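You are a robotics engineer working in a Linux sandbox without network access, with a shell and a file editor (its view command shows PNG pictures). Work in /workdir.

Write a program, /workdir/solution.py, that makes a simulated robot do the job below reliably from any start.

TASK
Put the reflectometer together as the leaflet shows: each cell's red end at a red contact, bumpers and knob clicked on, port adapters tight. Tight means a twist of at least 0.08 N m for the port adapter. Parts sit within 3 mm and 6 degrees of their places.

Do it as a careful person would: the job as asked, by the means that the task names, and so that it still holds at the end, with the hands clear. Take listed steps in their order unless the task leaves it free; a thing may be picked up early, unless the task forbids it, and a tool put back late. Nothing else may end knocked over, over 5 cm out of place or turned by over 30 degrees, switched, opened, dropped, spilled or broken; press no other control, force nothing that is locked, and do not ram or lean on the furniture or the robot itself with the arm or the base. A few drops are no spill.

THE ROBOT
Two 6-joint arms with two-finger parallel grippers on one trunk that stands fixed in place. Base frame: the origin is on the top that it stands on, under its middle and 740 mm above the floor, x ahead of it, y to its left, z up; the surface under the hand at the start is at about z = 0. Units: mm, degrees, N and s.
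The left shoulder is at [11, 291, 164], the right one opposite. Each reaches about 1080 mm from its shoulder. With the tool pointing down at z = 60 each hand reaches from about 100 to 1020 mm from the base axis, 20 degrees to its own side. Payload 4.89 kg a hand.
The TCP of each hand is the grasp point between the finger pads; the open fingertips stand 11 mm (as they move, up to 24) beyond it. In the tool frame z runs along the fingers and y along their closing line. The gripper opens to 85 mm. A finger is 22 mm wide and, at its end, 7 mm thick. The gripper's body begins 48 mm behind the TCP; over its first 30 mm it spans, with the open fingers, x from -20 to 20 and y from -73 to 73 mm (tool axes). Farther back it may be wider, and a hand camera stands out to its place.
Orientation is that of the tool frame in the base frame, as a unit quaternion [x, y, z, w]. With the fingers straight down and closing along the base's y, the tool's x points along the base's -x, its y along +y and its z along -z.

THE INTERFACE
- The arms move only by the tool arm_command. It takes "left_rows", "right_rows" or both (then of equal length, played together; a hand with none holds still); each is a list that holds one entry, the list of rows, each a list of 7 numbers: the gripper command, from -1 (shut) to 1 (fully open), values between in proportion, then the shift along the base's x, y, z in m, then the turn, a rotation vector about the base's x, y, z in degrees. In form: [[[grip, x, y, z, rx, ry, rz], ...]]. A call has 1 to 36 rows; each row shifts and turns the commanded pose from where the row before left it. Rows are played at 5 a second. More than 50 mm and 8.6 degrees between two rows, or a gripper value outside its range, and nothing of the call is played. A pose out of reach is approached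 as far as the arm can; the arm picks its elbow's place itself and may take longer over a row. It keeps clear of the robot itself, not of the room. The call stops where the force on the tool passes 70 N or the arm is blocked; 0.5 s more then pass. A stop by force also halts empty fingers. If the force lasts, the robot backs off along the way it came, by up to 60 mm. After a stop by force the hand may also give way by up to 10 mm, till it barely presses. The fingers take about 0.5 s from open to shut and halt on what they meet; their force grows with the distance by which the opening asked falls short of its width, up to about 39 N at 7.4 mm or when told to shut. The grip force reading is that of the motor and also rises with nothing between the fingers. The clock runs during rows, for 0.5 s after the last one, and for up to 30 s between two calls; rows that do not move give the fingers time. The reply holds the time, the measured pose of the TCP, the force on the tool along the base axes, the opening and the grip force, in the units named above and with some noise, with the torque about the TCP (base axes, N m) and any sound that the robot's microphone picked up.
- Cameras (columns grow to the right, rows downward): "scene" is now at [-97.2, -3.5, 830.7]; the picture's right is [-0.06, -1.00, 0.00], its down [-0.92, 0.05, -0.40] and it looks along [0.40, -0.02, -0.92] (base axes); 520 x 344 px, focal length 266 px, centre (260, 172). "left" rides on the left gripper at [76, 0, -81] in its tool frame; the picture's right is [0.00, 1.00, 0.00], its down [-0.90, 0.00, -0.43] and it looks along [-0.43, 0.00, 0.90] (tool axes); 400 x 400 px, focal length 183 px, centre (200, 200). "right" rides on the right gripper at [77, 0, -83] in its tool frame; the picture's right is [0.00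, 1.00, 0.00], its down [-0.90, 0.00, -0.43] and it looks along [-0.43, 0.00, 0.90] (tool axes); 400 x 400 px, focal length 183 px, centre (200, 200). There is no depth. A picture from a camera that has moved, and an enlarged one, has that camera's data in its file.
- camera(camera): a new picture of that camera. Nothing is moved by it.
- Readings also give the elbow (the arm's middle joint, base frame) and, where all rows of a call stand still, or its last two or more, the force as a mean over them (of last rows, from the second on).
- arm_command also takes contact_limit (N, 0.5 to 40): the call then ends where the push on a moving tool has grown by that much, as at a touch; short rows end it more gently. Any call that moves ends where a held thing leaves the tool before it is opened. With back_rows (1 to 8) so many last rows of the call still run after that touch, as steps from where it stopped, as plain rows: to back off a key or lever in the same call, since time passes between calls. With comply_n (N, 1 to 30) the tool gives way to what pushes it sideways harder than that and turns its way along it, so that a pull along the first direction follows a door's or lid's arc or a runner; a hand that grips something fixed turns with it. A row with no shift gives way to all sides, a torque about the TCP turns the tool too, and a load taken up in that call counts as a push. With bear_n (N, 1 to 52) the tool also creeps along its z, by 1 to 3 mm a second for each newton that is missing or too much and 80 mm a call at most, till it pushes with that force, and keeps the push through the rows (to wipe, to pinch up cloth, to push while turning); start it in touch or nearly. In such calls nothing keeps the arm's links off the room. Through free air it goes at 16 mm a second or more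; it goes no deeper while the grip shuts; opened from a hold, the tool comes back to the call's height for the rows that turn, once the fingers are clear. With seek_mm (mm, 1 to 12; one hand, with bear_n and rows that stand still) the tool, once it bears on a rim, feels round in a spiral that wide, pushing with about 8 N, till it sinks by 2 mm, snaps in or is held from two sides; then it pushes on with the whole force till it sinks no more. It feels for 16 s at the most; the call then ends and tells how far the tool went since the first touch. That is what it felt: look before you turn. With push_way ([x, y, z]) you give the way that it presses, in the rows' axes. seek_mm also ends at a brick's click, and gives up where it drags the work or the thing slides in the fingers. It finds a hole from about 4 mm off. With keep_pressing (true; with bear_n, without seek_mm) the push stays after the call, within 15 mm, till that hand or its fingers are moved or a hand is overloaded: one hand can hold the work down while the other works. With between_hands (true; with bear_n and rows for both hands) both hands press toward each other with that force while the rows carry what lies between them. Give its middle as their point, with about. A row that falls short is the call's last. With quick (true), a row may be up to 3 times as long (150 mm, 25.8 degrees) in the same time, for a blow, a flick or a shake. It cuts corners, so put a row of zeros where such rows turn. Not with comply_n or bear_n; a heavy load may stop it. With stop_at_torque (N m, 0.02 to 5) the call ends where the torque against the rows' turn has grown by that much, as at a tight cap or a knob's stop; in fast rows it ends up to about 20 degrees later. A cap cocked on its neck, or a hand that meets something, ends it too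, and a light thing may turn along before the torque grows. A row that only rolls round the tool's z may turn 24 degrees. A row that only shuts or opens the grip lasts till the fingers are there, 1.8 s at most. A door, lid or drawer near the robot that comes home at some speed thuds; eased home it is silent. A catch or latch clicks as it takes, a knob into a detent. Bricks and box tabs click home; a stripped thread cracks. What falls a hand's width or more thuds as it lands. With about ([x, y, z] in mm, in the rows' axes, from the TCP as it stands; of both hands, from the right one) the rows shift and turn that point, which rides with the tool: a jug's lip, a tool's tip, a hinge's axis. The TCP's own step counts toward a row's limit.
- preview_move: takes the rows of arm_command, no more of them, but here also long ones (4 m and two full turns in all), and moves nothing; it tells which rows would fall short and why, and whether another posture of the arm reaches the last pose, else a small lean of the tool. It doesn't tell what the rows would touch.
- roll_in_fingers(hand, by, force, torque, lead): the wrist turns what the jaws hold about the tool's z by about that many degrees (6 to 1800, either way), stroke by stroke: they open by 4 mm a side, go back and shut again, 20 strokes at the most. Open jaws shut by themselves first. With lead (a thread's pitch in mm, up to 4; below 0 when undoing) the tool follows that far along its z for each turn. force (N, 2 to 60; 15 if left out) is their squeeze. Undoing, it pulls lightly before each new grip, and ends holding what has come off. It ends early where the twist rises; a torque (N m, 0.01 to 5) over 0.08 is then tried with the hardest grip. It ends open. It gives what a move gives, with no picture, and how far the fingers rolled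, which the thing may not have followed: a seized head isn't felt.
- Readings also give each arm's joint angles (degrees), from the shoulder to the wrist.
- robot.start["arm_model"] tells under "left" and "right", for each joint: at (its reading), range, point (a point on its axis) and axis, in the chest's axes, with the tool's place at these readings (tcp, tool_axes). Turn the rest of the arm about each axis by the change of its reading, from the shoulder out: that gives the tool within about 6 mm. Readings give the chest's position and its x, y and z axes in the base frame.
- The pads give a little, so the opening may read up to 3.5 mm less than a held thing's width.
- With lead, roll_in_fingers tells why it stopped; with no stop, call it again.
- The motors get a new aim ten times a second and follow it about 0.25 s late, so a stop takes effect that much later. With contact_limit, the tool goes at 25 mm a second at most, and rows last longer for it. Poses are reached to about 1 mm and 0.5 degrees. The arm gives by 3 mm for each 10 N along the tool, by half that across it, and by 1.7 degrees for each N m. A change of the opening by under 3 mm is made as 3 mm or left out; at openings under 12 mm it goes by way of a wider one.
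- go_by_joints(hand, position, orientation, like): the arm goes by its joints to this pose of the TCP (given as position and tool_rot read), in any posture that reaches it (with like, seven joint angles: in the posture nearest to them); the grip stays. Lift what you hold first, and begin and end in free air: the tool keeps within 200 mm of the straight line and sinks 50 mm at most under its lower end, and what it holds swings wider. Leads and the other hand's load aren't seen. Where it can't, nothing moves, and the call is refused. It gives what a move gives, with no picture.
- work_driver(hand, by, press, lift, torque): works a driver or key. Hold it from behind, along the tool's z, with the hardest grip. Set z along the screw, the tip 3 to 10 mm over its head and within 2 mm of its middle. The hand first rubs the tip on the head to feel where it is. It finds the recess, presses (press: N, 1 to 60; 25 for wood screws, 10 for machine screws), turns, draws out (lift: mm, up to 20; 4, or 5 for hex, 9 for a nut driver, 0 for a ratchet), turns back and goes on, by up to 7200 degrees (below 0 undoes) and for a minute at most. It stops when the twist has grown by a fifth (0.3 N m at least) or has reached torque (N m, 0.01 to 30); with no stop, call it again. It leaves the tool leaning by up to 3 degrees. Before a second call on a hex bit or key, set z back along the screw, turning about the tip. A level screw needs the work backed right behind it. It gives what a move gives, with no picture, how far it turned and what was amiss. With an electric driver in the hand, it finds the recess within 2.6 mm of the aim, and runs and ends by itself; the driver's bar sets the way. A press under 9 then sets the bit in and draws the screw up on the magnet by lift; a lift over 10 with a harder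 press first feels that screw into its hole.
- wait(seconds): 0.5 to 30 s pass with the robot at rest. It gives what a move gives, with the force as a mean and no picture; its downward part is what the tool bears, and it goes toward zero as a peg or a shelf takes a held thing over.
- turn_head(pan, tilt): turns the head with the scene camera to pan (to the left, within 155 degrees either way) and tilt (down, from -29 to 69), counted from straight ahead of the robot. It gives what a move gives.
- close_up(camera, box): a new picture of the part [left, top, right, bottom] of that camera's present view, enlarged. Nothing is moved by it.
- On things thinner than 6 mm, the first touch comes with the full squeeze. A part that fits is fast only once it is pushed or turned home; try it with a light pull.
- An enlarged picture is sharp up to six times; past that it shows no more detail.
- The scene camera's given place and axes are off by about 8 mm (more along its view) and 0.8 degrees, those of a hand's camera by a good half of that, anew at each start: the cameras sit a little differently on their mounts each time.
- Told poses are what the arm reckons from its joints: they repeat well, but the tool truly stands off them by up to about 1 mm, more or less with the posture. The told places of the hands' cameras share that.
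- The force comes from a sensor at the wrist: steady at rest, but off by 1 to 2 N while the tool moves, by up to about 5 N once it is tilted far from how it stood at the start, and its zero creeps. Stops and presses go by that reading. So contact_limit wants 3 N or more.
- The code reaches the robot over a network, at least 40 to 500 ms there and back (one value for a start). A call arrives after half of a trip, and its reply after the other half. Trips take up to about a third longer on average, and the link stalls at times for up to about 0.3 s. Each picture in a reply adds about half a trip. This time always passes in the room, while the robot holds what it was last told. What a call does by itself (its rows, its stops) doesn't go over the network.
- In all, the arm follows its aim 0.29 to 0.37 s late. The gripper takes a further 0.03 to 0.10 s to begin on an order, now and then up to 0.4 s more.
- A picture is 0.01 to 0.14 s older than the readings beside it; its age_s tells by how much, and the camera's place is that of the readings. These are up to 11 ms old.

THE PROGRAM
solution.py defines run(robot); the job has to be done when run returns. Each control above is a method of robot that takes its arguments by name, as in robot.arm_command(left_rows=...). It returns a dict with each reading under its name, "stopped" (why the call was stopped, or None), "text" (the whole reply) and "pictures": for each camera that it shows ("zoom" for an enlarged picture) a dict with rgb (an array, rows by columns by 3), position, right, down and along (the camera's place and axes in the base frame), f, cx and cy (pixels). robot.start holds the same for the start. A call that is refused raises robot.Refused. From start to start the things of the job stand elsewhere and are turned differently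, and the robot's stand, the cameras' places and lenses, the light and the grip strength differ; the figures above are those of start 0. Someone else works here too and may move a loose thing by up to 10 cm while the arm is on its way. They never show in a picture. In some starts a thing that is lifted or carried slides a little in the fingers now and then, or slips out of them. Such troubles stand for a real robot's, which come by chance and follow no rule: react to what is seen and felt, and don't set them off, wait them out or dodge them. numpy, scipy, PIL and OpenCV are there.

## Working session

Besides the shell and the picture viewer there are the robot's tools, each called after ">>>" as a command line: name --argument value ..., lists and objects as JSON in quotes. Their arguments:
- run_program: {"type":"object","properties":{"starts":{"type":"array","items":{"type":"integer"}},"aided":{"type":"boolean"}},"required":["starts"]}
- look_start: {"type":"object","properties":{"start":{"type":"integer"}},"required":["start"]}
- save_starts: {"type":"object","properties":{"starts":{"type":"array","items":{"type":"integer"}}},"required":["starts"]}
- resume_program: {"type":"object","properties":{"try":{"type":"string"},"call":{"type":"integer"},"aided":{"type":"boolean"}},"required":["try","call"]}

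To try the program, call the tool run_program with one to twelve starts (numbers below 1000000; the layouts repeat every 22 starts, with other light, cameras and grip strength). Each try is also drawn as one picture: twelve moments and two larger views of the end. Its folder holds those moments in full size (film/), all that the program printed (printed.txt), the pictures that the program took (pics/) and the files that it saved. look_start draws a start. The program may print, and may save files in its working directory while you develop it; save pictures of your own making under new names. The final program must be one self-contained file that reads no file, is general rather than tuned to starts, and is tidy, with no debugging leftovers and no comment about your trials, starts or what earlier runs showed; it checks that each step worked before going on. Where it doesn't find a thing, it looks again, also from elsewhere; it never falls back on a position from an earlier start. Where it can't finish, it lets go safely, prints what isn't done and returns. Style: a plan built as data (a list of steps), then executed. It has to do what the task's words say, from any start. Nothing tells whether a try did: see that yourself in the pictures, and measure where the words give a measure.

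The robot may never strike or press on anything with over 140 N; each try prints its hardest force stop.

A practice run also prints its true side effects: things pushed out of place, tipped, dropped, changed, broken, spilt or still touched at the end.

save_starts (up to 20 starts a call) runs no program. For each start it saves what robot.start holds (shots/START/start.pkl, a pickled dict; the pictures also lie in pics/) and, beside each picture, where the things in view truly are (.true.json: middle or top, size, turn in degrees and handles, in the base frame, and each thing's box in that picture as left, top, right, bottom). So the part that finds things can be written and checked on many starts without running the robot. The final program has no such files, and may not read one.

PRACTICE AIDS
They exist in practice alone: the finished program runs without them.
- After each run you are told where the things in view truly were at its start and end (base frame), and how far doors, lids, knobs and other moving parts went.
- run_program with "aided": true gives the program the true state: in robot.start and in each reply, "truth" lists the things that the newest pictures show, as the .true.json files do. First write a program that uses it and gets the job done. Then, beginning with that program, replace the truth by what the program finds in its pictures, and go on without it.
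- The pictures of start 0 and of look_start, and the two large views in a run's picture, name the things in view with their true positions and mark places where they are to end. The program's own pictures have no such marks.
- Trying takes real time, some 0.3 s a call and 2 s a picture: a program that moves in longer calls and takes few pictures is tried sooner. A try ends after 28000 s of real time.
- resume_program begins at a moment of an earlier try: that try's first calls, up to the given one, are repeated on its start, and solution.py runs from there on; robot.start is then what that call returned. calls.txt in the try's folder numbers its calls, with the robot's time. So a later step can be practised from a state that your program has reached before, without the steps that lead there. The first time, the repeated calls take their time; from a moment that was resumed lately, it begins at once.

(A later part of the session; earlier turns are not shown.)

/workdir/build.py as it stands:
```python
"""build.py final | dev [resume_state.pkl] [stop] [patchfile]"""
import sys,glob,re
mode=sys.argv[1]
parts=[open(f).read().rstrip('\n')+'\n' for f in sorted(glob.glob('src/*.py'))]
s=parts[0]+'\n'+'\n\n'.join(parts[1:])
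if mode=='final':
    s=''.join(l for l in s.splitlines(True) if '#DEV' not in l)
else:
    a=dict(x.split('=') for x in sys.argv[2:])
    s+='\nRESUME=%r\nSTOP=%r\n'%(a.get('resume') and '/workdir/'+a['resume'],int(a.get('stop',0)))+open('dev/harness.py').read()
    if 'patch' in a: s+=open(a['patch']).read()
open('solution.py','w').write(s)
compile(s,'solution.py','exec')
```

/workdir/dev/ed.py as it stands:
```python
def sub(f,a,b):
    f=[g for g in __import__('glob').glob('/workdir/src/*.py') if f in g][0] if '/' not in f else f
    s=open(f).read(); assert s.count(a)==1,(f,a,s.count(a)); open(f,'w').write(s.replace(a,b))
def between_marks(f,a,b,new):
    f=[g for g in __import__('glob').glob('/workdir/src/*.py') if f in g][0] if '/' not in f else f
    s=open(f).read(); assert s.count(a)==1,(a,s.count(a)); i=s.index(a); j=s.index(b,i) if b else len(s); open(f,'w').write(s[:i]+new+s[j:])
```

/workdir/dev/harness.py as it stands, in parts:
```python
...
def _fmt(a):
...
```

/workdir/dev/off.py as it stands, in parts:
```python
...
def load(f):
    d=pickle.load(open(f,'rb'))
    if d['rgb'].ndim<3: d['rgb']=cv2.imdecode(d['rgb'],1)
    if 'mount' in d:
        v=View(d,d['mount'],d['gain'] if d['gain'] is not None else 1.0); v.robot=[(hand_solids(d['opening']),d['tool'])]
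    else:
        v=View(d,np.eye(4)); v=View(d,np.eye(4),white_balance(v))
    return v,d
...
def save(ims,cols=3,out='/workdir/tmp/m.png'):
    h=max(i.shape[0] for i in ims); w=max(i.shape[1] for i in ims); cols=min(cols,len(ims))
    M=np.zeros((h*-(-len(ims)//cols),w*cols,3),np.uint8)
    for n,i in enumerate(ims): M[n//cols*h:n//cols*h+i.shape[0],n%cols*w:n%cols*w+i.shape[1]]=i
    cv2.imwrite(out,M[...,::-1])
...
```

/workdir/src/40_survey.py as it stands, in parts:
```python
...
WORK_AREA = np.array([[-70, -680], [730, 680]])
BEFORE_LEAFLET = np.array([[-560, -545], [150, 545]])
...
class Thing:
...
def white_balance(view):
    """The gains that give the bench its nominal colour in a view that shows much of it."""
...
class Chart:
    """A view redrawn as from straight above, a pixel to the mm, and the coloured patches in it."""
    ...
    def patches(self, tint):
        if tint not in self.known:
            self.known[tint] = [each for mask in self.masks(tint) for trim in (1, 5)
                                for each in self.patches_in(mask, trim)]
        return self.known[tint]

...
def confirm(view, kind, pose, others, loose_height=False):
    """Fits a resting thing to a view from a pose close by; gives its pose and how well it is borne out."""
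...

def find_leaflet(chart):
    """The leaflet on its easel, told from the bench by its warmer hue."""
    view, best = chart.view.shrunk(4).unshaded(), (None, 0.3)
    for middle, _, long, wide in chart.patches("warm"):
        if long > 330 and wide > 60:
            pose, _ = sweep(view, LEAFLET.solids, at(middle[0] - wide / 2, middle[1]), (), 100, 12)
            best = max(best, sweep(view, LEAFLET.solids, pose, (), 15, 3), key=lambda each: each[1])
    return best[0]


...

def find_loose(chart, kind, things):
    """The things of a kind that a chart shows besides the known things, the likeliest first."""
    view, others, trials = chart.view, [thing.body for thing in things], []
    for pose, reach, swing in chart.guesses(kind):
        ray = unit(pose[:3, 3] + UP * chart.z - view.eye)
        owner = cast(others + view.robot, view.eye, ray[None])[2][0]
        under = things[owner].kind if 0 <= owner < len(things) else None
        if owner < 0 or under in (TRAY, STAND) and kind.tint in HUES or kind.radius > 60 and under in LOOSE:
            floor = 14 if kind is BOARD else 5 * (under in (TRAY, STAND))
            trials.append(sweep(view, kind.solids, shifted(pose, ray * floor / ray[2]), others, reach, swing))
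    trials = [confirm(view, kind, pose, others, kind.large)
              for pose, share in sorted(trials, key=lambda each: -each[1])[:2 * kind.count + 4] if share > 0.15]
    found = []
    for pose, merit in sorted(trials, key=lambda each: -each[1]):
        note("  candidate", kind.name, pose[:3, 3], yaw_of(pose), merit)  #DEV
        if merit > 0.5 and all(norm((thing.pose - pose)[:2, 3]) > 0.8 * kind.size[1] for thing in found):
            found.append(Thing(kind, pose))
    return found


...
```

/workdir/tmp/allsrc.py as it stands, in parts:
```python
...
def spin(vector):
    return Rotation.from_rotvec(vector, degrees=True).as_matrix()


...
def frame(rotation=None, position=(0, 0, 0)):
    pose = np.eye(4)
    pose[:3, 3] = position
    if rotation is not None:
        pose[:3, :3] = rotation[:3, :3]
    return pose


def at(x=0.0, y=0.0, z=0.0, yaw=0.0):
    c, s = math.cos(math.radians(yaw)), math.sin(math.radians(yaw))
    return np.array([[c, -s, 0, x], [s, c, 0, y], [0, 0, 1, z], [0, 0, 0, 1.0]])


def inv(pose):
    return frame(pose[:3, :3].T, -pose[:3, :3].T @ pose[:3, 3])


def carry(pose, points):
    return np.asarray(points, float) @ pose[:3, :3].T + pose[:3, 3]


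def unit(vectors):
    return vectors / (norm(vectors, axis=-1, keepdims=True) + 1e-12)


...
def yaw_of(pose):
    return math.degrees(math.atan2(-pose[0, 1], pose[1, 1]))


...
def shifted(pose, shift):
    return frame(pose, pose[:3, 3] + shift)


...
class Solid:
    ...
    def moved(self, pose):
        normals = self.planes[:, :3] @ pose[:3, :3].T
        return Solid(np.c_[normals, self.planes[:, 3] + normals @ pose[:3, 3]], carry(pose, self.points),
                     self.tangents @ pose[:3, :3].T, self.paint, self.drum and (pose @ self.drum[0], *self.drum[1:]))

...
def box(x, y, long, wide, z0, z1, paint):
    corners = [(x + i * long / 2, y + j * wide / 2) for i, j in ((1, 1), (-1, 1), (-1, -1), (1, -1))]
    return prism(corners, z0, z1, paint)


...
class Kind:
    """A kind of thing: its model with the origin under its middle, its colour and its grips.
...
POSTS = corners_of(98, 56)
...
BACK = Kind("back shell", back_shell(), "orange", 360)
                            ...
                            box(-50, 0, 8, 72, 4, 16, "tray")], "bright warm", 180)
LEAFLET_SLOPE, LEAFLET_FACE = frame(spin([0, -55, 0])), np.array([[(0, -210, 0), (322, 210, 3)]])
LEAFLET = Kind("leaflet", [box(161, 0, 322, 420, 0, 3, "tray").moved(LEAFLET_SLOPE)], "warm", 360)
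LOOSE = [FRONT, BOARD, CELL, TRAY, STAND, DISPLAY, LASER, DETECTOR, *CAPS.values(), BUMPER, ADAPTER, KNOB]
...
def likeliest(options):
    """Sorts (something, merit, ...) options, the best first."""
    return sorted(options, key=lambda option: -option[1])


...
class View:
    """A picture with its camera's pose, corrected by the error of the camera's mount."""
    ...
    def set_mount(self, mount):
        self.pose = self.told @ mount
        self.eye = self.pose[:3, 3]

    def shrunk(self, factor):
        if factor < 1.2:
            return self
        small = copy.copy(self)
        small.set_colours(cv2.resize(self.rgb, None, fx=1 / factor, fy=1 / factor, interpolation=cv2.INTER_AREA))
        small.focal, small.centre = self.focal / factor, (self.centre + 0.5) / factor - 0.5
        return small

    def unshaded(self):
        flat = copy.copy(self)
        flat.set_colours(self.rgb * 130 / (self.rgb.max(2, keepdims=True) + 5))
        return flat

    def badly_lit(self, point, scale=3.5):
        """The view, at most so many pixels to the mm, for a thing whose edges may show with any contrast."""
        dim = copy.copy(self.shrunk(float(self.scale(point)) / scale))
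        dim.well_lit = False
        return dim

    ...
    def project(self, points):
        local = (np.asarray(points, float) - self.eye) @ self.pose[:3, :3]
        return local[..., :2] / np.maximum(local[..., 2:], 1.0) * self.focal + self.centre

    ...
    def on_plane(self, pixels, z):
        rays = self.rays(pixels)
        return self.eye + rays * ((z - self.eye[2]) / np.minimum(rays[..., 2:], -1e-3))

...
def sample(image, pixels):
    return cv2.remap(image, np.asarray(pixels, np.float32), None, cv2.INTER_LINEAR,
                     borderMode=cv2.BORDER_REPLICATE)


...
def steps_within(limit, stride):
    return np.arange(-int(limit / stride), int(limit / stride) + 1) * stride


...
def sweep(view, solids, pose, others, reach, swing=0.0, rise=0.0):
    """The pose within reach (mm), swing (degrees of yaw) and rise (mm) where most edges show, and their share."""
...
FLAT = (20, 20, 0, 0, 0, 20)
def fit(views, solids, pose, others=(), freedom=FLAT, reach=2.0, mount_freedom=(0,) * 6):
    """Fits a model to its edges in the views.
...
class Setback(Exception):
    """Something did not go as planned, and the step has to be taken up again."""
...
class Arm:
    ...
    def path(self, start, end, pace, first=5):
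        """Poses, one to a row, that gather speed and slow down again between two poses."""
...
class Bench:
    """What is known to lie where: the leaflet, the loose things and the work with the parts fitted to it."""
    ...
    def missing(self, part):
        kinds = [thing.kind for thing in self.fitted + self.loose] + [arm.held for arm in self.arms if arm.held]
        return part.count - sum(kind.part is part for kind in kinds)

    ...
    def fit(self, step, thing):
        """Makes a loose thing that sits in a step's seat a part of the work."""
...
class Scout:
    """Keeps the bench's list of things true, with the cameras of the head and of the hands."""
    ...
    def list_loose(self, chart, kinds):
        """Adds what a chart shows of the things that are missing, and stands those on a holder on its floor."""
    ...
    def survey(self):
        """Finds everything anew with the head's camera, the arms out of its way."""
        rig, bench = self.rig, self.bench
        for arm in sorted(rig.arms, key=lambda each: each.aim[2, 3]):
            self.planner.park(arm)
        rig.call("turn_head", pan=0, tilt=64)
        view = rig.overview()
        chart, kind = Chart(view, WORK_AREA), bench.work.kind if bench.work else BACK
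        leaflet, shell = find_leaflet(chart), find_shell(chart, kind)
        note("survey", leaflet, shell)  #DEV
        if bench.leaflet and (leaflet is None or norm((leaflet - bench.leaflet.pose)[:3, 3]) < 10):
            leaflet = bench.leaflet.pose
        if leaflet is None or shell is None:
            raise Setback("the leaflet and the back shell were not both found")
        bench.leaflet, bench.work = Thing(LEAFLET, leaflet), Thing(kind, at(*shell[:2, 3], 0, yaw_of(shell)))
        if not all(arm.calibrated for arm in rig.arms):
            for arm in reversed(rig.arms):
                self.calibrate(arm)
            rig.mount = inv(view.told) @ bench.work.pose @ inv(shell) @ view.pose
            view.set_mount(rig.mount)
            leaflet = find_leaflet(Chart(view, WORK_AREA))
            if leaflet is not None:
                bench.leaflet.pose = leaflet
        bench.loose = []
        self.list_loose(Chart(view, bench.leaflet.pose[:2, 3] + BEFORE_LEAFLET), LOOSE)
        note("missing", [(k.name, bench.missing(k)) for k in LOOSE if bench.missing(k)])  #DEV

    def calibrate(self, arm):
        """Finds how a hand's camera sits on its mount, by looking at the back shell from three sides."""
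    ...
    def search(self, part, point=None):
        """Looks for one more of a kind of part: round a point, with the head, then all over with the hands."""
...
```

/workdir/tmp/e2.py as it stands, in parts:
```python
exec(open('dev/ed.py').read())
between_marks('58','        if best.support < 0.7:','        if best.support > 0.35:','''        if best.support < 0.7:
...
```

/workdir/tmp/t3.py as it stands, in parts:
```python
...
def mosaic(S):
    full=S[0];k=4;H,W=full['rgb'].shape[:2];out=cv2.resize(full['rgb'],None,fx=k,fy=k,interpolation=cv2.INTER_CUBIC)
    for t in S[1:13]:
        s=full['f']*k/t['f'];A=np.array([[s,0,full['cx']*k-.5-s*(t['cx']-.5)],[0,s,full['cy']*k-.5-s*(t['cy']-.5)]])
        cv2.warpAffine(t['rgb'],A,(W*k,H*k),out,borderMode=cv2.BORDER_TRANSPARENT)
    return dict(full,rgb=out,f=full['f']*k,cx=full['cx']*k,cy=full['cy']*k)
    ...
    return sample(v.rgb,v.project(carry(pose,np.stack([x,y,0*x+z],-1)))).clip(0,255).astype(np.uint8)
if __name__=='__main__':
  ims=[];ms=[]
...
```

View /workdir/runs/022_start10/film.png

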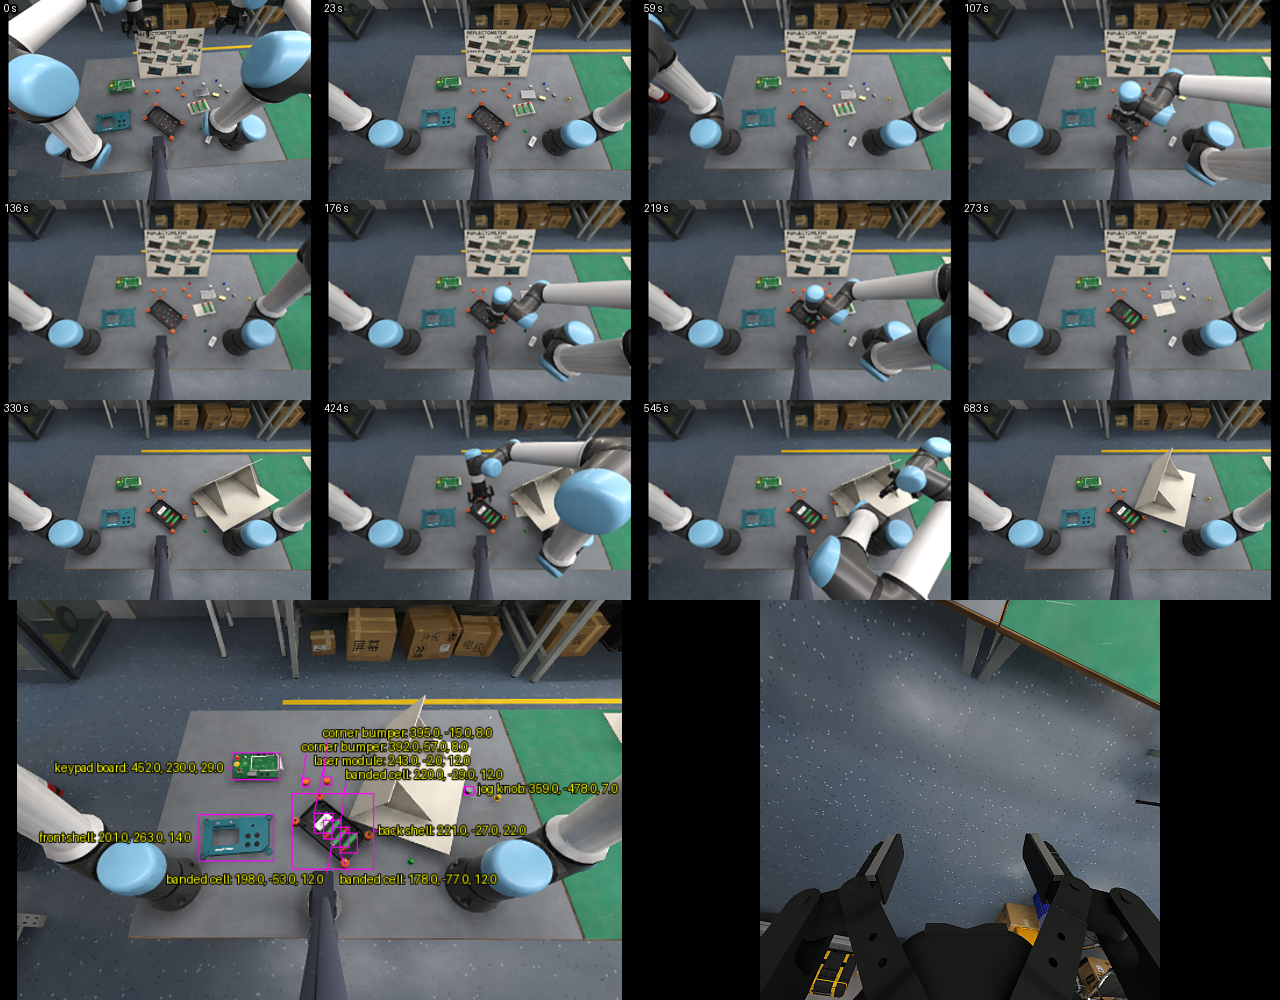

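```bash
cd /workdir && grep -h "^survey\|^missing" runs/022*/log.txt | uniq | cut -c1-150; ls runs/022_start10/rec | head -30; ls runs/022_start13/rec | head; cat tmp/t4.py; ls shots
```

```text
survey <497.33 -118.29 0.00 y-0.63 t0.00> <164.75 -48.57 11.51 y48.68 t0.00>
missing [('board rest', 1), ('yellow key cap', 1)]
survey <324.67 -578.42 0.00 y0.44 t0.00> <222.03 -29.14 -0.71 y48.74 t0.00>
missing [('front shell', 1), ('keypad board', 1), ('board rest', 1), ('detector module', 1), ('yellow key cap', 1), ('blue key cap', 1), ('corner bump
survey None <222.11 -29.17 -0.97 y48.70 t0.00>
missing [('front shell', 1), ('keypad board', 1), ('cell tray', 1), ('board rest', 1), ('display module', 1), ('detector module', 1), ('yellow key cap
survey <512.37 -16.50 0.00 y1.61 t0.00> <188.15 20.34 5.65 y89.59 t0.00>
missing [('board rest', 1)]
survey None <192.82 31.78 0.25 y88.38 t0.00>
missing [('board rest', 1)]
survey None None
survey <481.67 40.00 0.00 y-3.23 t0.00> <295.17 66.13 3.39 y-90.49 t0.00>
missing [('display module', 1)]
survey <482.67 48.50 0.00 y-3.23 t0.00> <295.88 70.53 -0.34 y-89.79 t0.00>
missing [('board rest', 1), ('display module', 1)]
survey <499.33 41.17 0.00 y-0.00 t0.00> <295.62 70.33 -0.20 y-89.81 t0.00>
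missing [('board rest', 1), ('display module', 1)]
survey <482.67 49.00 0.00 y-3.23 t0.00> <295.23 70.21 0.22 y-89.73 t0.00>
missing []
survey None <179.46 -69.29 -3.50 y90.73 t0.00>
survey None <179.43 -69.28 -3.47 y90.74 t0.00>
survey None <179.43 -69.28 -3.48 y90.74 t0.00>
survey None <179.43 -69.27 -3.43 y90.73 t0.00>
survey None <179.43 -69.28 -3.45 y90.73 t0.00>
survey None <179.42 -69.28 -3.38 y90.73 t0.00>
survey None <179.44 -69.28 -3.49 y90.74 t0.00>
survey None <179.40 -69.27 -3.36 y90.72 t0.00>
survey None <179.43 -69.28 -3.43 y90.73 t0.00>
survey None <179.45 -69.29 -3.49 y90.74 t0.00>
survey None <179.42 -69.28 -3.41 y90.73 t0.00>
survey None <179.41 -69.26 -3.40 y90.73 t0.00>
survey None <179.43 -69.28 -3.48 y90.73 t0.00>
survey None <179.44 -69.28 -3.47 y90.73 t0.00>
0012.pkl
0015.pkl
0017.pkl
0019.pkl
0024.pkl
0026.pkl
0028.pkl
0031.pkl
0034.pkl
0040.pkl
0050.pkl
0054.pkl
0055.pkl
0060.pkl
0063.pkl
0064.pkl
0067.pkl
0070.pkl
0076.pkl
0077.pkl
0083.pkl
0086.pkl
0087.pkl
0090.pkl
0093.pkl
0099.pkl
0100.pkl
0105.pkl
0108.pkl
0109.pkl
0011.pkl
0019.pkl
0027.pkl
0035.pkl
0043.pkl
0051.pkl
0059.pkl
0067.pkl
0075.pkl
0083.pkl
import sys;sys.path.insert(0,'.')
src=open('tmp/t3.py').read()
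import solution; from solution import *
exec(src[src.index('def mosaic'):src.index('def rect')])
L=[];solution.note=lambda *a:L.append(a)
for s in eval(sys.argv[1]):
    S=pickle.load(open(f'runs/007_start{s}/shots.pkl','rb'));m=mosaic(S);v=View(m,np.eye(4));g=white_balance(v);v=View(m,np.eye(4),g)
    t0=time.time();ch=Chart(v,WORK_AREA);lf=find_leaflet(ch);t1=time.time();sh=find_shell(ch,BACK);t2=time.time()
    things=[Thing(LEAFLET,lf),Thing(BACK,sh)];out=[]
    for k in LOOSE:
        L.clear();f=find_loose(ch,k,things)[:k.count];things+=f
        mine=[a[4] for a in L if any(np.allclose(a[2],t.pose[:3,3]) for t in f)]
        rest=[(round(a[4],2),a[2][:2].astype(int).tolist()) for a in L if all(norm(a[2][:2]-t.pose[:2,3])>20 for t in f) and a[4]>.4]
        out.append(k.name[:6]+(' %.2f'%min(mine) if mine else '')+(' MISS' if len(f)<k.count else '')+(' '+str(max(rest)) if rest else ''))
    print('start',s,solution._fmt(lf),solution._fmt(sh),'%.1f %.1f %.1f'%(t1-t0,t2-t1,time.time()-t2),'; '.join(out))
0
1
2
4
5
6
7
8
9
```

```bash
cd /workdir && cat > tmp/ov.py <<'E'
exec(open('/workdir/dev/off.py').read())
def overviews(pat):
    for f in sorted(glob.glob('/workdir/runs/%s/rec/*.pkl'%pat)):
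        if os.path.getsize(f)>1.5e6: yield f
E
python3 - <<'E'
exec(open('/workdir/tmp/ov.py').read())
fs=list(overviews('0[12][78]*'))+list(overviews('022*'))
print([f[14:-4].replace('_start','s').replace('/rec/',':') for f in fs])
ims=[]
for f in ['022_start10/rec/0050','022_start13/rec/0011']+[f[14:-4] for f in overviews('022_start11')][1:]:
    v,d=load('runs/'+f+'.pkl'); ims.append(cv2.resize(np.clip(v.rgb,0,255).astype(np.uint8),None,fx=.45,fy=.45,interpolation=cv2.INTER_AREA))
save(ims,2)
E
```

```text
['017s1:0011', '017s1:0117', '017s1:0162', '017s1:0185', '017s1:0228', '017s1:0251', '017s1:0296', '017s1:0319', '017s1:0362', '017s24:0012', '017s24:0094', '017s24:0117', '017s24:0160', '017s24:0177', '017s24:0194', '017s24:0237', '017s24:0254', '017s24:0271', '017s24:0315', '017s24:0333', '017s24:0350', '017s24:0394', '017s24:0411', '017s26:0013', '017s26:0208', '017s5:0012', '018s0:0013', '018s0:0127', '018s0:0669', '018s0:0687', '018s0:0702', '018s1:0011', '018s1:0427', '018s26:0013', '018s29:0012', '018s31:0012', '018s31:0127', '018s31:0241', '018s5:0012', '018s5:0158', '018s5:0202', '018s5:0246', '018s5:0290', '018s5:0335', '018s6:0013', '018s6:0156', '018s8:0012', '018s8:0051', '018s8:0520', '022s10:0012', '022s10:0050', '022s10:0147', '022s11:0012', '022s11:0199', '022s11:0340', '022s12:0011', '022s12:0199', '022s12:0313', '022s12:0395', '022s13:0011', '022s13:0019', '022s13:0027', '022s13:0035', '022s13:0043', '022s13:0051', '022s13:0059', '022s13:0067', '022s13:0075', '022s13:0083', '022s13:0091', '022s13:0099', '022s13:0107', '022s13:0115']
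```

View /workdir/tmp/m.png

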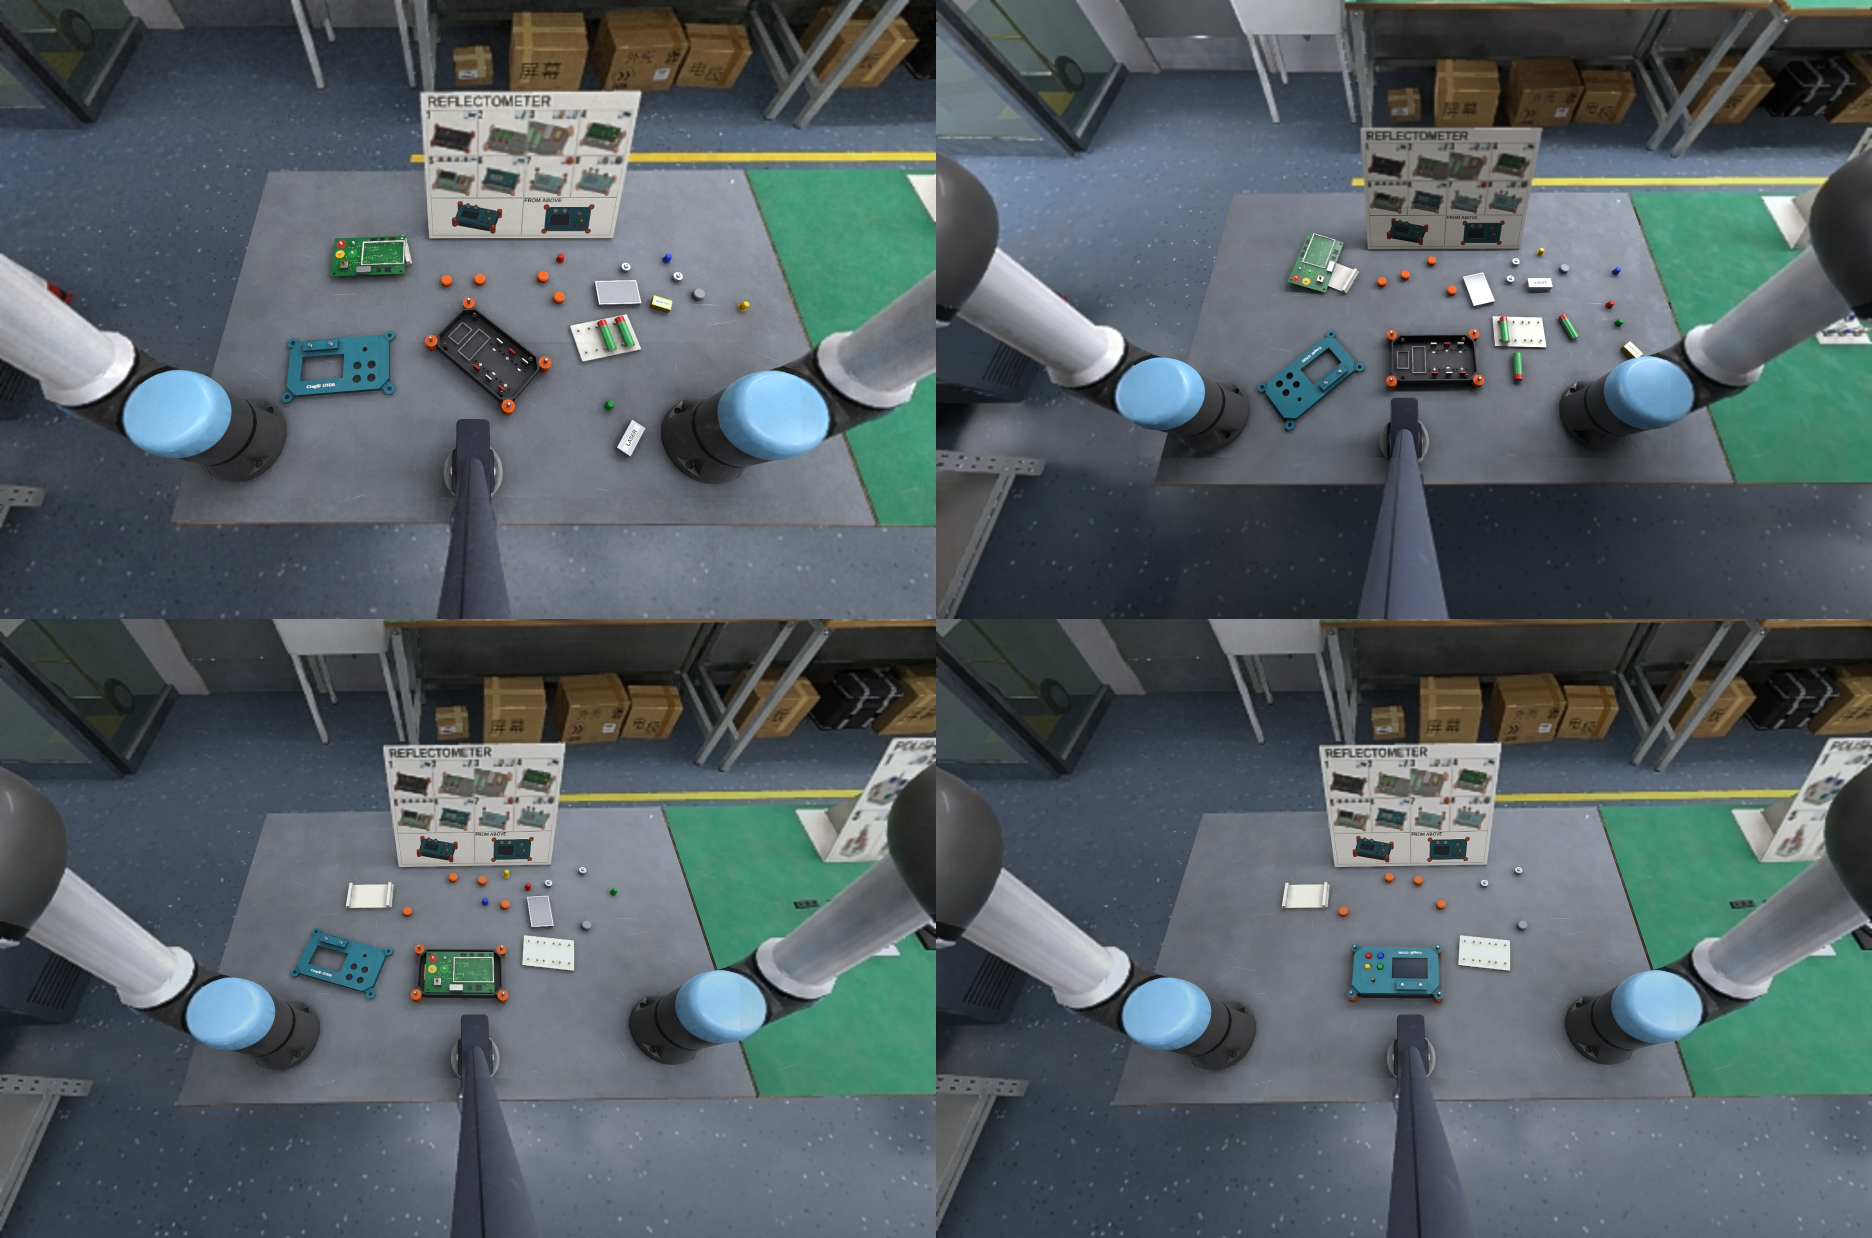

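```bash
cd /workdir && python3 - <<'E'
exec(open('/workdir/tmp/ov.py').read())
ims=[]
for f,p in [('022_start10/rec/0050',None),('022_start12/rec/0199',None),('022_start11/rec/0199',None)]:
    v,d=load('runs/'+f+'.pkl'); s=d['state']; v.set_mount(s['mount']); p=s['leaflet']
    for sc,reach in ((.25,25),(.5,8),(1,3)):
        r=fit([v.badly_lit(p[:3,3],sc)],LEAFLET.solids,p,(),FLAT,reach); p=r.pose
    print(_fmt(s['leaflet']),_fmt(p),r.support)
    u,w=np.meshgrid(np.arange(350,-30,-1),np.arange(240,-240,-1),indexing='ij')
    im=sample(v.rgb,v.project(carry(p@LEAFLET_SLOPE,np.stack([u,w,0*u+3],-1))))
    im=np.clip(im*1.2,0,255).astype(np.uint8)
    for a in range(0,351,50): im[350-a,::4]=(255,0,0)
    for a in range(-200,201,50): im[::4,240-a]=(255,0,0)
    ims.append(im)
save(ims,3)
E
```

```text
<497.33 -118.29 0.00 y-0.63 t0.00> <500.74 -108.10 0.00 y-2.24 t0.00> 0.36363636363636365
<481.67 48.50 0.00 y-3.23 t0.00> <475.57 46.82 0.00 y-2.37 t0.00> 0.38613861386138615
<512.37 -16.50 0.00 y1.61 t0.00> <510.89 -17.41 0.00 y0.12 t0.00> 0.4482758620689655
```

View /workdir/tmp/m.png

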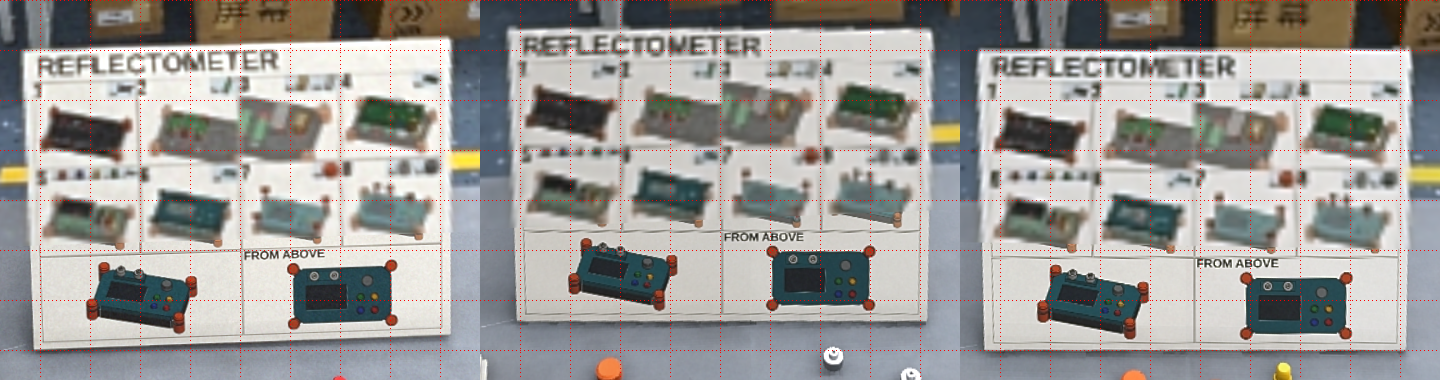

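```bash
cd /workdir && cat > tmp/t13.py <<'E'
exec(open('/workdir/tmp/ov.py').read())
from scipy.optimize import least_squares
C={'022_start10/rec/0050':((500.74,-108.10,-2.24),[(34,350),(450,334),(449,37),(22,51)]),
   '022_start12/rec/0199':((475.57,46.82,-2.37),[(36,321),(447,321),(452,31),(28,29)]),
   '022_start11/rec/0199':((510.89,-17.41,0.12),[(25,350),(446,350),(450,48),(19,49)])}
for f,(p,cs) in C.items():
    v,d=load('runs/'+f+'.pkl'); v.set_mount(d['state']['mount'])
    P=at(p[0],p[1],0,p[2])@LEAFLET_SLOPE
    px=v.project(carry(P,[(350-r,240-c,3) for c,r in cs]))
    def res(q):
        x,y,yaw,sl,L,W=q
        return (v.project(carry(at(x,y,0,yaw)@frame(spin([0,-sl,0])),[(0,W/2,3),(0,-W/2,3),(L,-W/2,3),(L,W/2,3)]))-px).ravel()
    r=least_squares(res,[*p,55,300,420]); print(r.x,abs(r.fun).max())
E
python3 tmp/t13.py
```

```text
[ 510.17 -112.51    0.64   59.31  302.31  422.12] 0.9992693971345261
[509.64  46.05  -2.59  60.65 302.28 423.32] 0.5257996351579095
[511.13 -12.35   0.33  59.1  303.08 421.31] 0.5737738603698972
```

```bash
cd /workdir && cat > tmp/e3.py <<'E'
exec(open('dev/ed.py').read())
between_marks('20','LEAFLET_SLOPE, LEAFLET_FACE','LOOSE = ','''LEAFLET_SLOPE, LEAFLET_FACE = frame(spin([0, -60, 0])), np.array([[(0, -211, 0), (303, 211, 3)]])
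LEAFLET_PICTURES = [(48, 105), (48, -105), *itertools.product((128, 215), (-152, -50, 50, 152))]
LEAFLET = Kind("leaflet", [box(151.5, 0, 303, 422, 0, 3, "tray").moved(LEAFLET_SLOPE)], "warm", 360)
''')
between_marks('40','def find_leaflet(','def find_loose(','''def find_leaflet(view):
    """The leaflet on its easel, known by the pattern of dark pictures on its paper."""
    face = np.array(list(itertools.product(range(6, 330, 12), range(-198, 200, 12), [3])))
    ink = np.all(abs(face[:, None, :2] - LEAFLET_PICTURES) < (24, 42), axis=2).any(1) | (face[:, 0] > 303)
    places = np.array(list(itertools.product(range(300, 700, 7), range(-400, 400, 7), [0])))
    small, found = view.shrunk(8), []
    for yaw in range(-12, 13, 3):
        pixels = small.project(carry(at(yaw=yaw) @ LEAFLET_SLOPE, face) + places[:, None])
        seen = sample(small.traits[..., 0], pixels)
        match = unit(seen - seen.mean(1, keepdims=True)) @ unit(ink.mean() - ink)
        found.append((at(*places[match.argmax()], yaw), match.max()))
    pose, match = likeliest(found)[0]
    note("leaflet", pose, match)  #DEV
    edges = fit([view.badly_lit(pose[:3, 3], 0.4)], LEAFLET.solids, pose, (), (6, 6, 0, 0, 0, 2), 14)
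    return edges.pose if match > 0.45 else None


def find_shell(chart, kind, last_seen=None):
    """The back shell with what has been fitted to it, from two posts diagonally apart or near where it last was."""
    posts = []
    for middle, _, long, _ in chart.patches("orange"):
        if 12 < long < 60 and all(norm(middle - other) > 8 for other in posts):
            posts.append(middle)
    view, slant, found = chart.view, math.degrees(math.atan2(*POSTS[0][::-1])), []
    for a, b in itertools.combinations((view.on_plane(view.project(post), 22) for post in posts), 2):
        if abs(norm(b - a) / norm(POSTS[0]) - 2) < 0.15:
            for turn in (slant, -slant, 180 + slant, 180 - slant):
                pose = at(*(a + b)[:2] / 2, 0, math.degrees(math.atan2(*(b - a)[1::-1])) + turn)
                found.append(sweep(view.shrunk(2), kind.solids, pose, (), 12, 3))
    for x, y in itertools.product(steps_within(80, 80), repeat=2) if last_seen else ():
        found.append(sweep(view.shrunk(2), kind.solids, shifted(last_seen.pose, (x, y, 0)), (), 58, 6))
    found = [confirm(view, kind, sweep(view, kind.solids, pose, (), 6, 2, 25)[0], (), True)
             for pose, _ in likeliest(found)[:4]]
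    note("shell", *[each[1] for each in found])  #DEV
    return likeliest([(None, 0.5), *found])[0][0]


''')
sub('40','for pose, share in sorted(trials, key=lambda each: -each[1])[:2','for pose, share in likeliest(trials)[:2')
sub('40','for pose, merit in sorted(trials, key=lambda each: -each[1]):','for pose, merit in likeliest(trials):')
between_marks('30','    def unshaded(','    def badly_lit(','')
between_marks('58','        chart, kind = Chart(view, WORK_AREA)','        bench.loose = []','''        kind = bench.work.kind if bench.work else BACK
        leaflet, shell = find_leaflet(view), find_shell(Chart(view, WORK_AREA), kind, bench.work)
        note("survey", leaflet, shell)  #DEV
        if leaflet is None or shell is None:
            raise Setback("the leaflet and the back shell were not both found")
        bench.leaflet, bench.work = Thing(LEAFLET, leaflet), Thing(kind, at(*shell[:2, 3], 0, yaw_of(shell)))
        if not all(arm.calibrated for arm in rig.arms):
            for arm in reversed(rig.arms):
                self.calibrate(arm)
            rig.mount = inv(view.told) @ bench.work.pose @ inv(shell) @ view.pose
            view.set_mount(rig.mount)
            leaflet = find_leaflet(view)
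            if leaflet is not None:
                bench.leaflet.pose = leaflet
''')
E
python3 tmp/e3.py && python3 build.py dev && cat > tmp/t14.py <<'E'
exec(open('/workdir/tmp/ov.py').read())
src_=open('/workdir/tmp/t3.py').read()
exec(src_[src_.index('def mosaic'):src_.index('def rect')])
def allviews(first=True):
    for f in sorted(glob.glob('/workdir/runs/007_start*/shots.pkl')):
        m=mosaic(pickle.load(open(f,'rb')));v=View(m,np.eye(4)); yield f.split('/')[3],View(m,np.eye(4),white_balance(v)),None
    seen=set()
    for f in list(overviews('0[12][78]*'))+list(overviews('02[2-9]*'))+list(overviews('0[3-9]*')):
        v,d=load(f); s=d['state']; key=(f.split('/')[3].split('_')[1],len(s['fitted']),s['work'] is None)
        if key in seen: continue
        seen.add(key); v.set_mount(s['mount']); yield f[14:-4].replace('_start','s').replace('/rec/',':'),v,s
if __name__=='__main__' and sys.argv[0].endswith('t14.py'):
  L=[]
  def note(*a): L.append(a)
  for tag,v,s in allviews():
    t=time.time(); p=find_leaflet(v); print(tag,_fmt(L[-1][1]),_fmt(L[-1][2]),_fmt(p),'%.1fs'%(time.time()-t))
E
python3 tmp/t14.py
```

```text
007_start1 <489.00 97.00 0.00 y0.00 t0.00> 0.67 <484.85 98.11 0.00 y-0.83 t0.00> 3.8s
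007_start24 <503.00 -15.00 0.00 y0.00 t0.00> 0.70 <500.72 -14.58 0.00 y-0.44 t0.00> 3.6s
007_start26 <524.00 83.00 0.00 y0.00 t0.00> 0.71 <523.34 84.36 0.00 y-0.07 t0.00> 3.9s
007_start29 <531.00 -15.00 0.00 y0.00 t0.00> 0.67 <525.56 -19.45 0.00 y-0.52 t0.00> 3.6s
007_start31 <517.00 -99.00 0.00 y0.00 t0.00> 0.69 <517.46 -95.84 0.00 y-0.36 t0.00> 3.7s
007_start5 <524.00 -15.00 0.00 y0.00 t0.00> 0.69 <519.81 -11.14 0.00 y-0.67 t0.00> 3.7s
007_start6 <510.00 -106.00 0.00 y3.00 t0.00> 0.69 <507.76 -105.44 0.00 y2.09 t0.00> 3.8s
007_start8 <517.00 -92.00 0.00 y0.00 t0.00> 0.69 <519.22 -95.09 0.00 y-0.27 t0.00> 3.5s
017s1:0011 <489.00 97.00 0.00 y0.00 t0.00> 0.67 <486.70 98.20 0.00 y-0.45 t0.00> 3.8s
017s1:0117 <510.00 90.00 0.00 y0.00 t0.00> 0.68 <510.22 91.42 0.00 y-0.08 t0.00> 5.0s
017s24:0012 <503.00 -15.00 0.00 y0.00 t0.00> 0.71 <500.16 -14.59 0.00 y-0.67 t0.00> 4.2s
017s24:0094 <510.00 -8.00 0.00 y0.00 t0.00> 0.72 <510.69 -10.81 0.00 y-0.10 t0.00> 3.4s
017s26:0013 <524.00 83.00 0.00 y0.00 t0.00> 0.72 <523.30 84.47 0.00 y-0.15 t0.00> 3.9s
017s26:0208 <475.00 -1.00 0.00 y3.00 t0.00> 0.26 None 4.0s
017s5:0012 <524.00 -15.00 0.00 y0.00 t0.00> 0.69 <519.87 -10.96 0.00 y-0.71 t0.00> 3.8s
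018s0:0013 <489.00 -8.00 0.00 y0.00 t0.00> 0.70 <485.53 -12.17 0.00 y0.42 t0.00> 3.5s
018s0:0127 <510.00 -8.00 0.00 y0.00 t0.00> 0.72 <509.50 -6.40 0.00 y0.63 t0.00> 3.8s
018s0:0669 <510.00 -8.00 0.00 y0.00 t0.00> 0.72 <509.51 -6.40 0.00 y0.63 t0.00> 4.3s
018s1:0427 <510.00 90.00 0.00 y0.00 t0.00> 0.67 <510.20 92.68 0.00 y0.03 t0.00> 4.5s
018s29:0012 <531.00 -15.00 0.00 y0.00 t0.00> 0.67 <525.29 -19.62 0.00 y-0.45 t0.00> 3.9s
018s31:0012 <517.00 -99.00 0.00 y0.00 t0.00> 0.69 <518.62 -95.86 0.00 y-0.22 t0.00> 4.2s
018s31:0127 <510.00 -106.00 0.00 y0.00 t0.00> 0.69 <511.84 -104.04 0.00 y0.18 t0.00> 4.1s
018s31:0241 <510.00 -106.00 0.00 y0.00 t0.00> 0.69 <511.78 -103.99 0.00 y0.17 t0.00> 3.8s
018s5:0158 <510.00 -8.00 0.00 y0.00 t0.00> 0.70 <512.13 -9.70 0.00 y-0.27 t0.00> 3.7s
018s6:0013 <510.00 -106.00 0.00 y3.00 t0.00> 0.70 <507.59 -105.22 0.00 y1.96 t0.00> 4.5s
018s6:0156 <510.00 -99.00 0.00 y0.00 t0.00> 0.71 <510.34 -104.33 0.00 y1.05 t0.00> 4.1s
018s8:0012 <517.00 -92.00 0.00 y0.00 t0.00> 0.70 <519.46 -95.07 0.00 y-0.28 t0.00> 4.0s
018s8:0051 <517.00 -113.00 0.00 y0.00 t0.00> 0.70 <513.82 -109.82 0.00 y-0.55 t0.00> 4.0s
018s8:0520 <454.00 -309.00 0.00 y12.00 t0.00> 0.69 <454.76 -314.44 0.00 y13.98 t0.00> 4.0s
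022s10:0012 <503.00 -120.00 0.00 y0.00 t0.00> 0.69 <500.89 -120.80 0.00 y0.17 t0.00> 4.1s
022s10:0050 <510.00 -113.00 0.00 y0.00 t0.00> 0.72 <509.99 -112.02 0.00 y0.31 t0.00> 4.4s
022s10:0147 <622.00 69.00 0.00 y12.00 t0.00> 0.23 None 3.9s
022s11:0012 <510.00 -15.00 0.00 y0.00 t0.00> 0.69 <511.56 -15.61 0.00 y0.80 t0.00> 3.3s
022s11:0199 <510.00 -8.00 0.00 y0.00 t0.00> 0.70 <510.83 -11.57 0.00 y0.24 t0.00> 3.5s
022s11:0340 <510.00 -8.00 0.00 y0.00 t0.00> 0.70 <510.82 -11.60 0.00 y0.23 t0.00> 3.6s
022s12:0011 <510.00 41.00 0.00 y-3.00 t0.00> 0.72 <512.06 41.23 0.00 y-2.92 t0.00> 3.8s
022s12:0199 <510.00 48.00 0.00 y-3.00 t0.00> 0.72 <509.59 45.91 0.00 y-2.32 t0.00> 4.0s
022s12:0313 <510.00 48.00 0.00 y-3.00 t0.00> 0.72 <509.60 45.92 0.00 y-2.33 t0.00> 3.7s
022s12:0395 <510.00 48.00 0.00 y-3.00 t0.00> 0.72 <509.59 45.95 0.00 y-2.32 t0.00> 4.3s
022s13:0011 <496.00 -106.00 0.00 y0.00 t0.00> 0.69 <497.28 -106.91 0.00 y0.12 t0.00> 4.2s
```

```bash
cd /workdir && grep "^survey" runs/018*8/log.txt; python3 - <<'E'
import pickle,glob
for f in sorted(glob.glob('/workdir/runs/018_start8/state_*.pkl'))[::4]: print(pickle.load(open(f,'rb'))['leaflet'][:2,3])
E
cat > tmp/t15.py <<'E'
exec(open('/workdir/tmp/t14.py').read())
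L=[]
def note(*a): L.append(a)
class A: pass
for tag,v,s in allviews():
    if tag in('017s26:0208','022s10:0147') or not re.search(sys.argv[1],tag): continue
    b=Bench([]); t=time.time()
    if s and s['work'] is not None:
        b.fitted=[Thing(KINDS[n],p) for n,p in s['fitted']]
        b.work=Thing(Kind("work",[so.moved(p.pose) for p in b.fitted for so in p.kind.solids],"orange",360),shifted(s['work'],(50,-70,0)))
    kind=b.work.kind if b.work else BACK
    lf=find_leaflet(v); sh=find_shell(Chart(v,WORK_AREA),kind,b.work); m=[round(x,2) for x in L[-1][1:]]
    if sh is None: print(tag,'NO SHELL',m); continue
    b.leaflet,b.work=Thing(LEAFLET,lf),Thing(kind,sh)
    sc=Scout(None,b,None); sc.list_loose(Chart(v,lf[:2,3]+BEFORE_LEAFLET),LOOSE)
    print(tag,len(b.fitted),_fmt(sh),m,[(k.name,b.missing(k)) for k in LOOSE if b.missing(k)],[a[5] for a in s['arms'] if a[5]] if s else '','%.0fs'%(time.time()-t),flush=True)
E
timeout 570 python3 tmp/t15.py '018|022'
```

```text
survey <516.33 -92.83 0.00 y-1.61 t0.00> <294.63 -45.78 -4.49 y-88.19 t0.00>
survey <509.33 -109.33 0.00 y-1.61 t0.00> <310.65 -1.92 0.68 y-87.86 t0.00>
survey <420.67 -300.67 0.00 y13.91 t0.00> <310.15 -2.07 0.39 y-87.84 t0.00>
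[ 509.33333333 -108.83333333]
[ 509.33333333 -108.83333333]
[ 509.33333333 -108.83333333]
[ 509.33333333 -108.83333333]
[ 420.66666667 -300.66666667]
018s0:0013 1 <199.49 44.22 -21.44 y164.83 t0.00> [0.7, 0.69, 0.46, 0.46] [('cell tray', 1), ('board rest', 1), ('blue key cap', 1)] [] 23s
018s0:0127 4 <201.51 43.18 0.49 y164.96 t0.00> [0.72, 0.72, 0.72, 0.72] [('board rest', 1), ('jog knob', 1)] [] 15s
018s0:0669 19 <200.54 42.88 1.86 y164.70 t0.00> [0.67, 0.67, 0.68, 0.67] [('board rest', 1), ('jog knob', 1)] [] 12s
018s1:0427 12 <167.78 113.57 0.99 y-2.49 t0.00> [0.72, 0.73, 0.73, 0.73] [('front shell', 1), ('board rest', 1)] [] 11s
018s29:0012 1 <304.80 24.08 21.70 y-91.80 t0.00> [0.88, 0.88, 0.51, 0.51] [('board rest', 1)] [] 17s
018s31:0012 1 <250.95 -77.30 -0.77 y-176.21 t0.00> [0.8, 0.8, 0.49, 0.49] [('board rest', 1), ('detector module', 1), ('blue key cap', 1)] [] 17s
018s31:0127 5 <244.31 -88.99 0.19 y-175.61 t0.00> [0.7, 0.7, 0.7, 0.7] [('board rest', 1), ('detector module', 1), ('blue key cap', 1)] [] 13s
018s31:0241 8 <244.22 -89.02 0.03 y-175.64 t0.00> [0.74, 0.73, 0.74, 0.74] [('board rest', 1), ('blue key cap', 1)] [] 11s
018s5:0158 5 <310.68 23.37 -0.17 y-91.29 t0.00> [0.82, 0.82, 0.82, 0.82] [('board rest', 1), ('detector module', 1)] [] 15s
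018s6:0013 1 <284.35 -86.77 8.37 y-89.14 t0.00> [0.58, 0.58, 0.32, 0.33] [('board rest', 1), ('detector module', 1)] [] 20s
018s6:0156 5 <294.42 -80.03 0.31 y-90.26 t0.00> [0.75, 0.75, 0.75, 0.75] [('board rest', 1), ('detector module', 1)] [] 17s
018s8:0012 1 <294.59 -45.78 -4.40 y-88.18 t0.00> [0.86, 0.86, 0.51, 0.51] [('corner bumper', 2)] [] 22s
018s8:0051 1 <310.65 -1.93 0.71 y-87.85 t0.00> [0.87, 0.87, 0.87, 0.49] [('cell', 1), ('corner bumper', 2)] ['cell'] 23s
018s8:0520 16 <310.12 -2.07 0.35 y-87.90 t0.00> [0.77, 0.77, 0.77, 0.77] [('board rest', 1)] [] 10s
022s10:0012 1 <164.76 -48.58 11.51 y48.68 t0.00> [0.84, 0.84, 0.52, 0.52] [('yellow key cap', 1)] [] 15s
022s10:0050 1 <222.02 -29.14 -0.70 y48.74 t0.00> [0.84, 0.84, 0.84, 0.54] [('cell', 1), ('board rest', 1)] ['cell'] 19s
022s11:0012 1 <188.15 20.34 5.64 y89.59 t0.00> [0.9, 0.9, 0.53, 0.53] [] [] 14s
022s11:0199 7 <192.80 31.77 0.32 y88.38 t0.00> [0.88, 0.88, 0.88, 0.88] [('board rest', 1)] [] 12s
022s11:0340 13 <193.32 31.85 -1.31 y88.45 t0.00> [0.78, 0.78, 0.03, 0.06] [('board rest', 1)] [] 11s
022s12:0011 1 <295.11 66.12 3.53 y-90.49 t0.00> [0.87, 0.87, 0.52, 0.52] [('board rest', 1), ('display module', 1)] [] 14s
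022s12:0199 7 <295.87 70.53 -0.31 y-89.79 t0.00> [0.84, 0.84, 0.84, 0.84] [('board rest', 1)] [] 13s
022s12:0313 11 <295.62 70.33 -0.19 y-89.81 t0.00> [0.8, 0.81, 0.81, 0.8] [('board rest', 1)] [] 14s
022s12:0395 13 <295.22 70.20 0.23 y-89.74 t0.00> [0.76, 0.76, 0.77, 0.4] [('board rest', 1)] [] 10s
022s13:0011 1 <179.45 -69.28 -3.46 y90.73 t0.00> [0.75, 0.75, 0.45, 0.45] [('board rest', 1)] [] 18s
```

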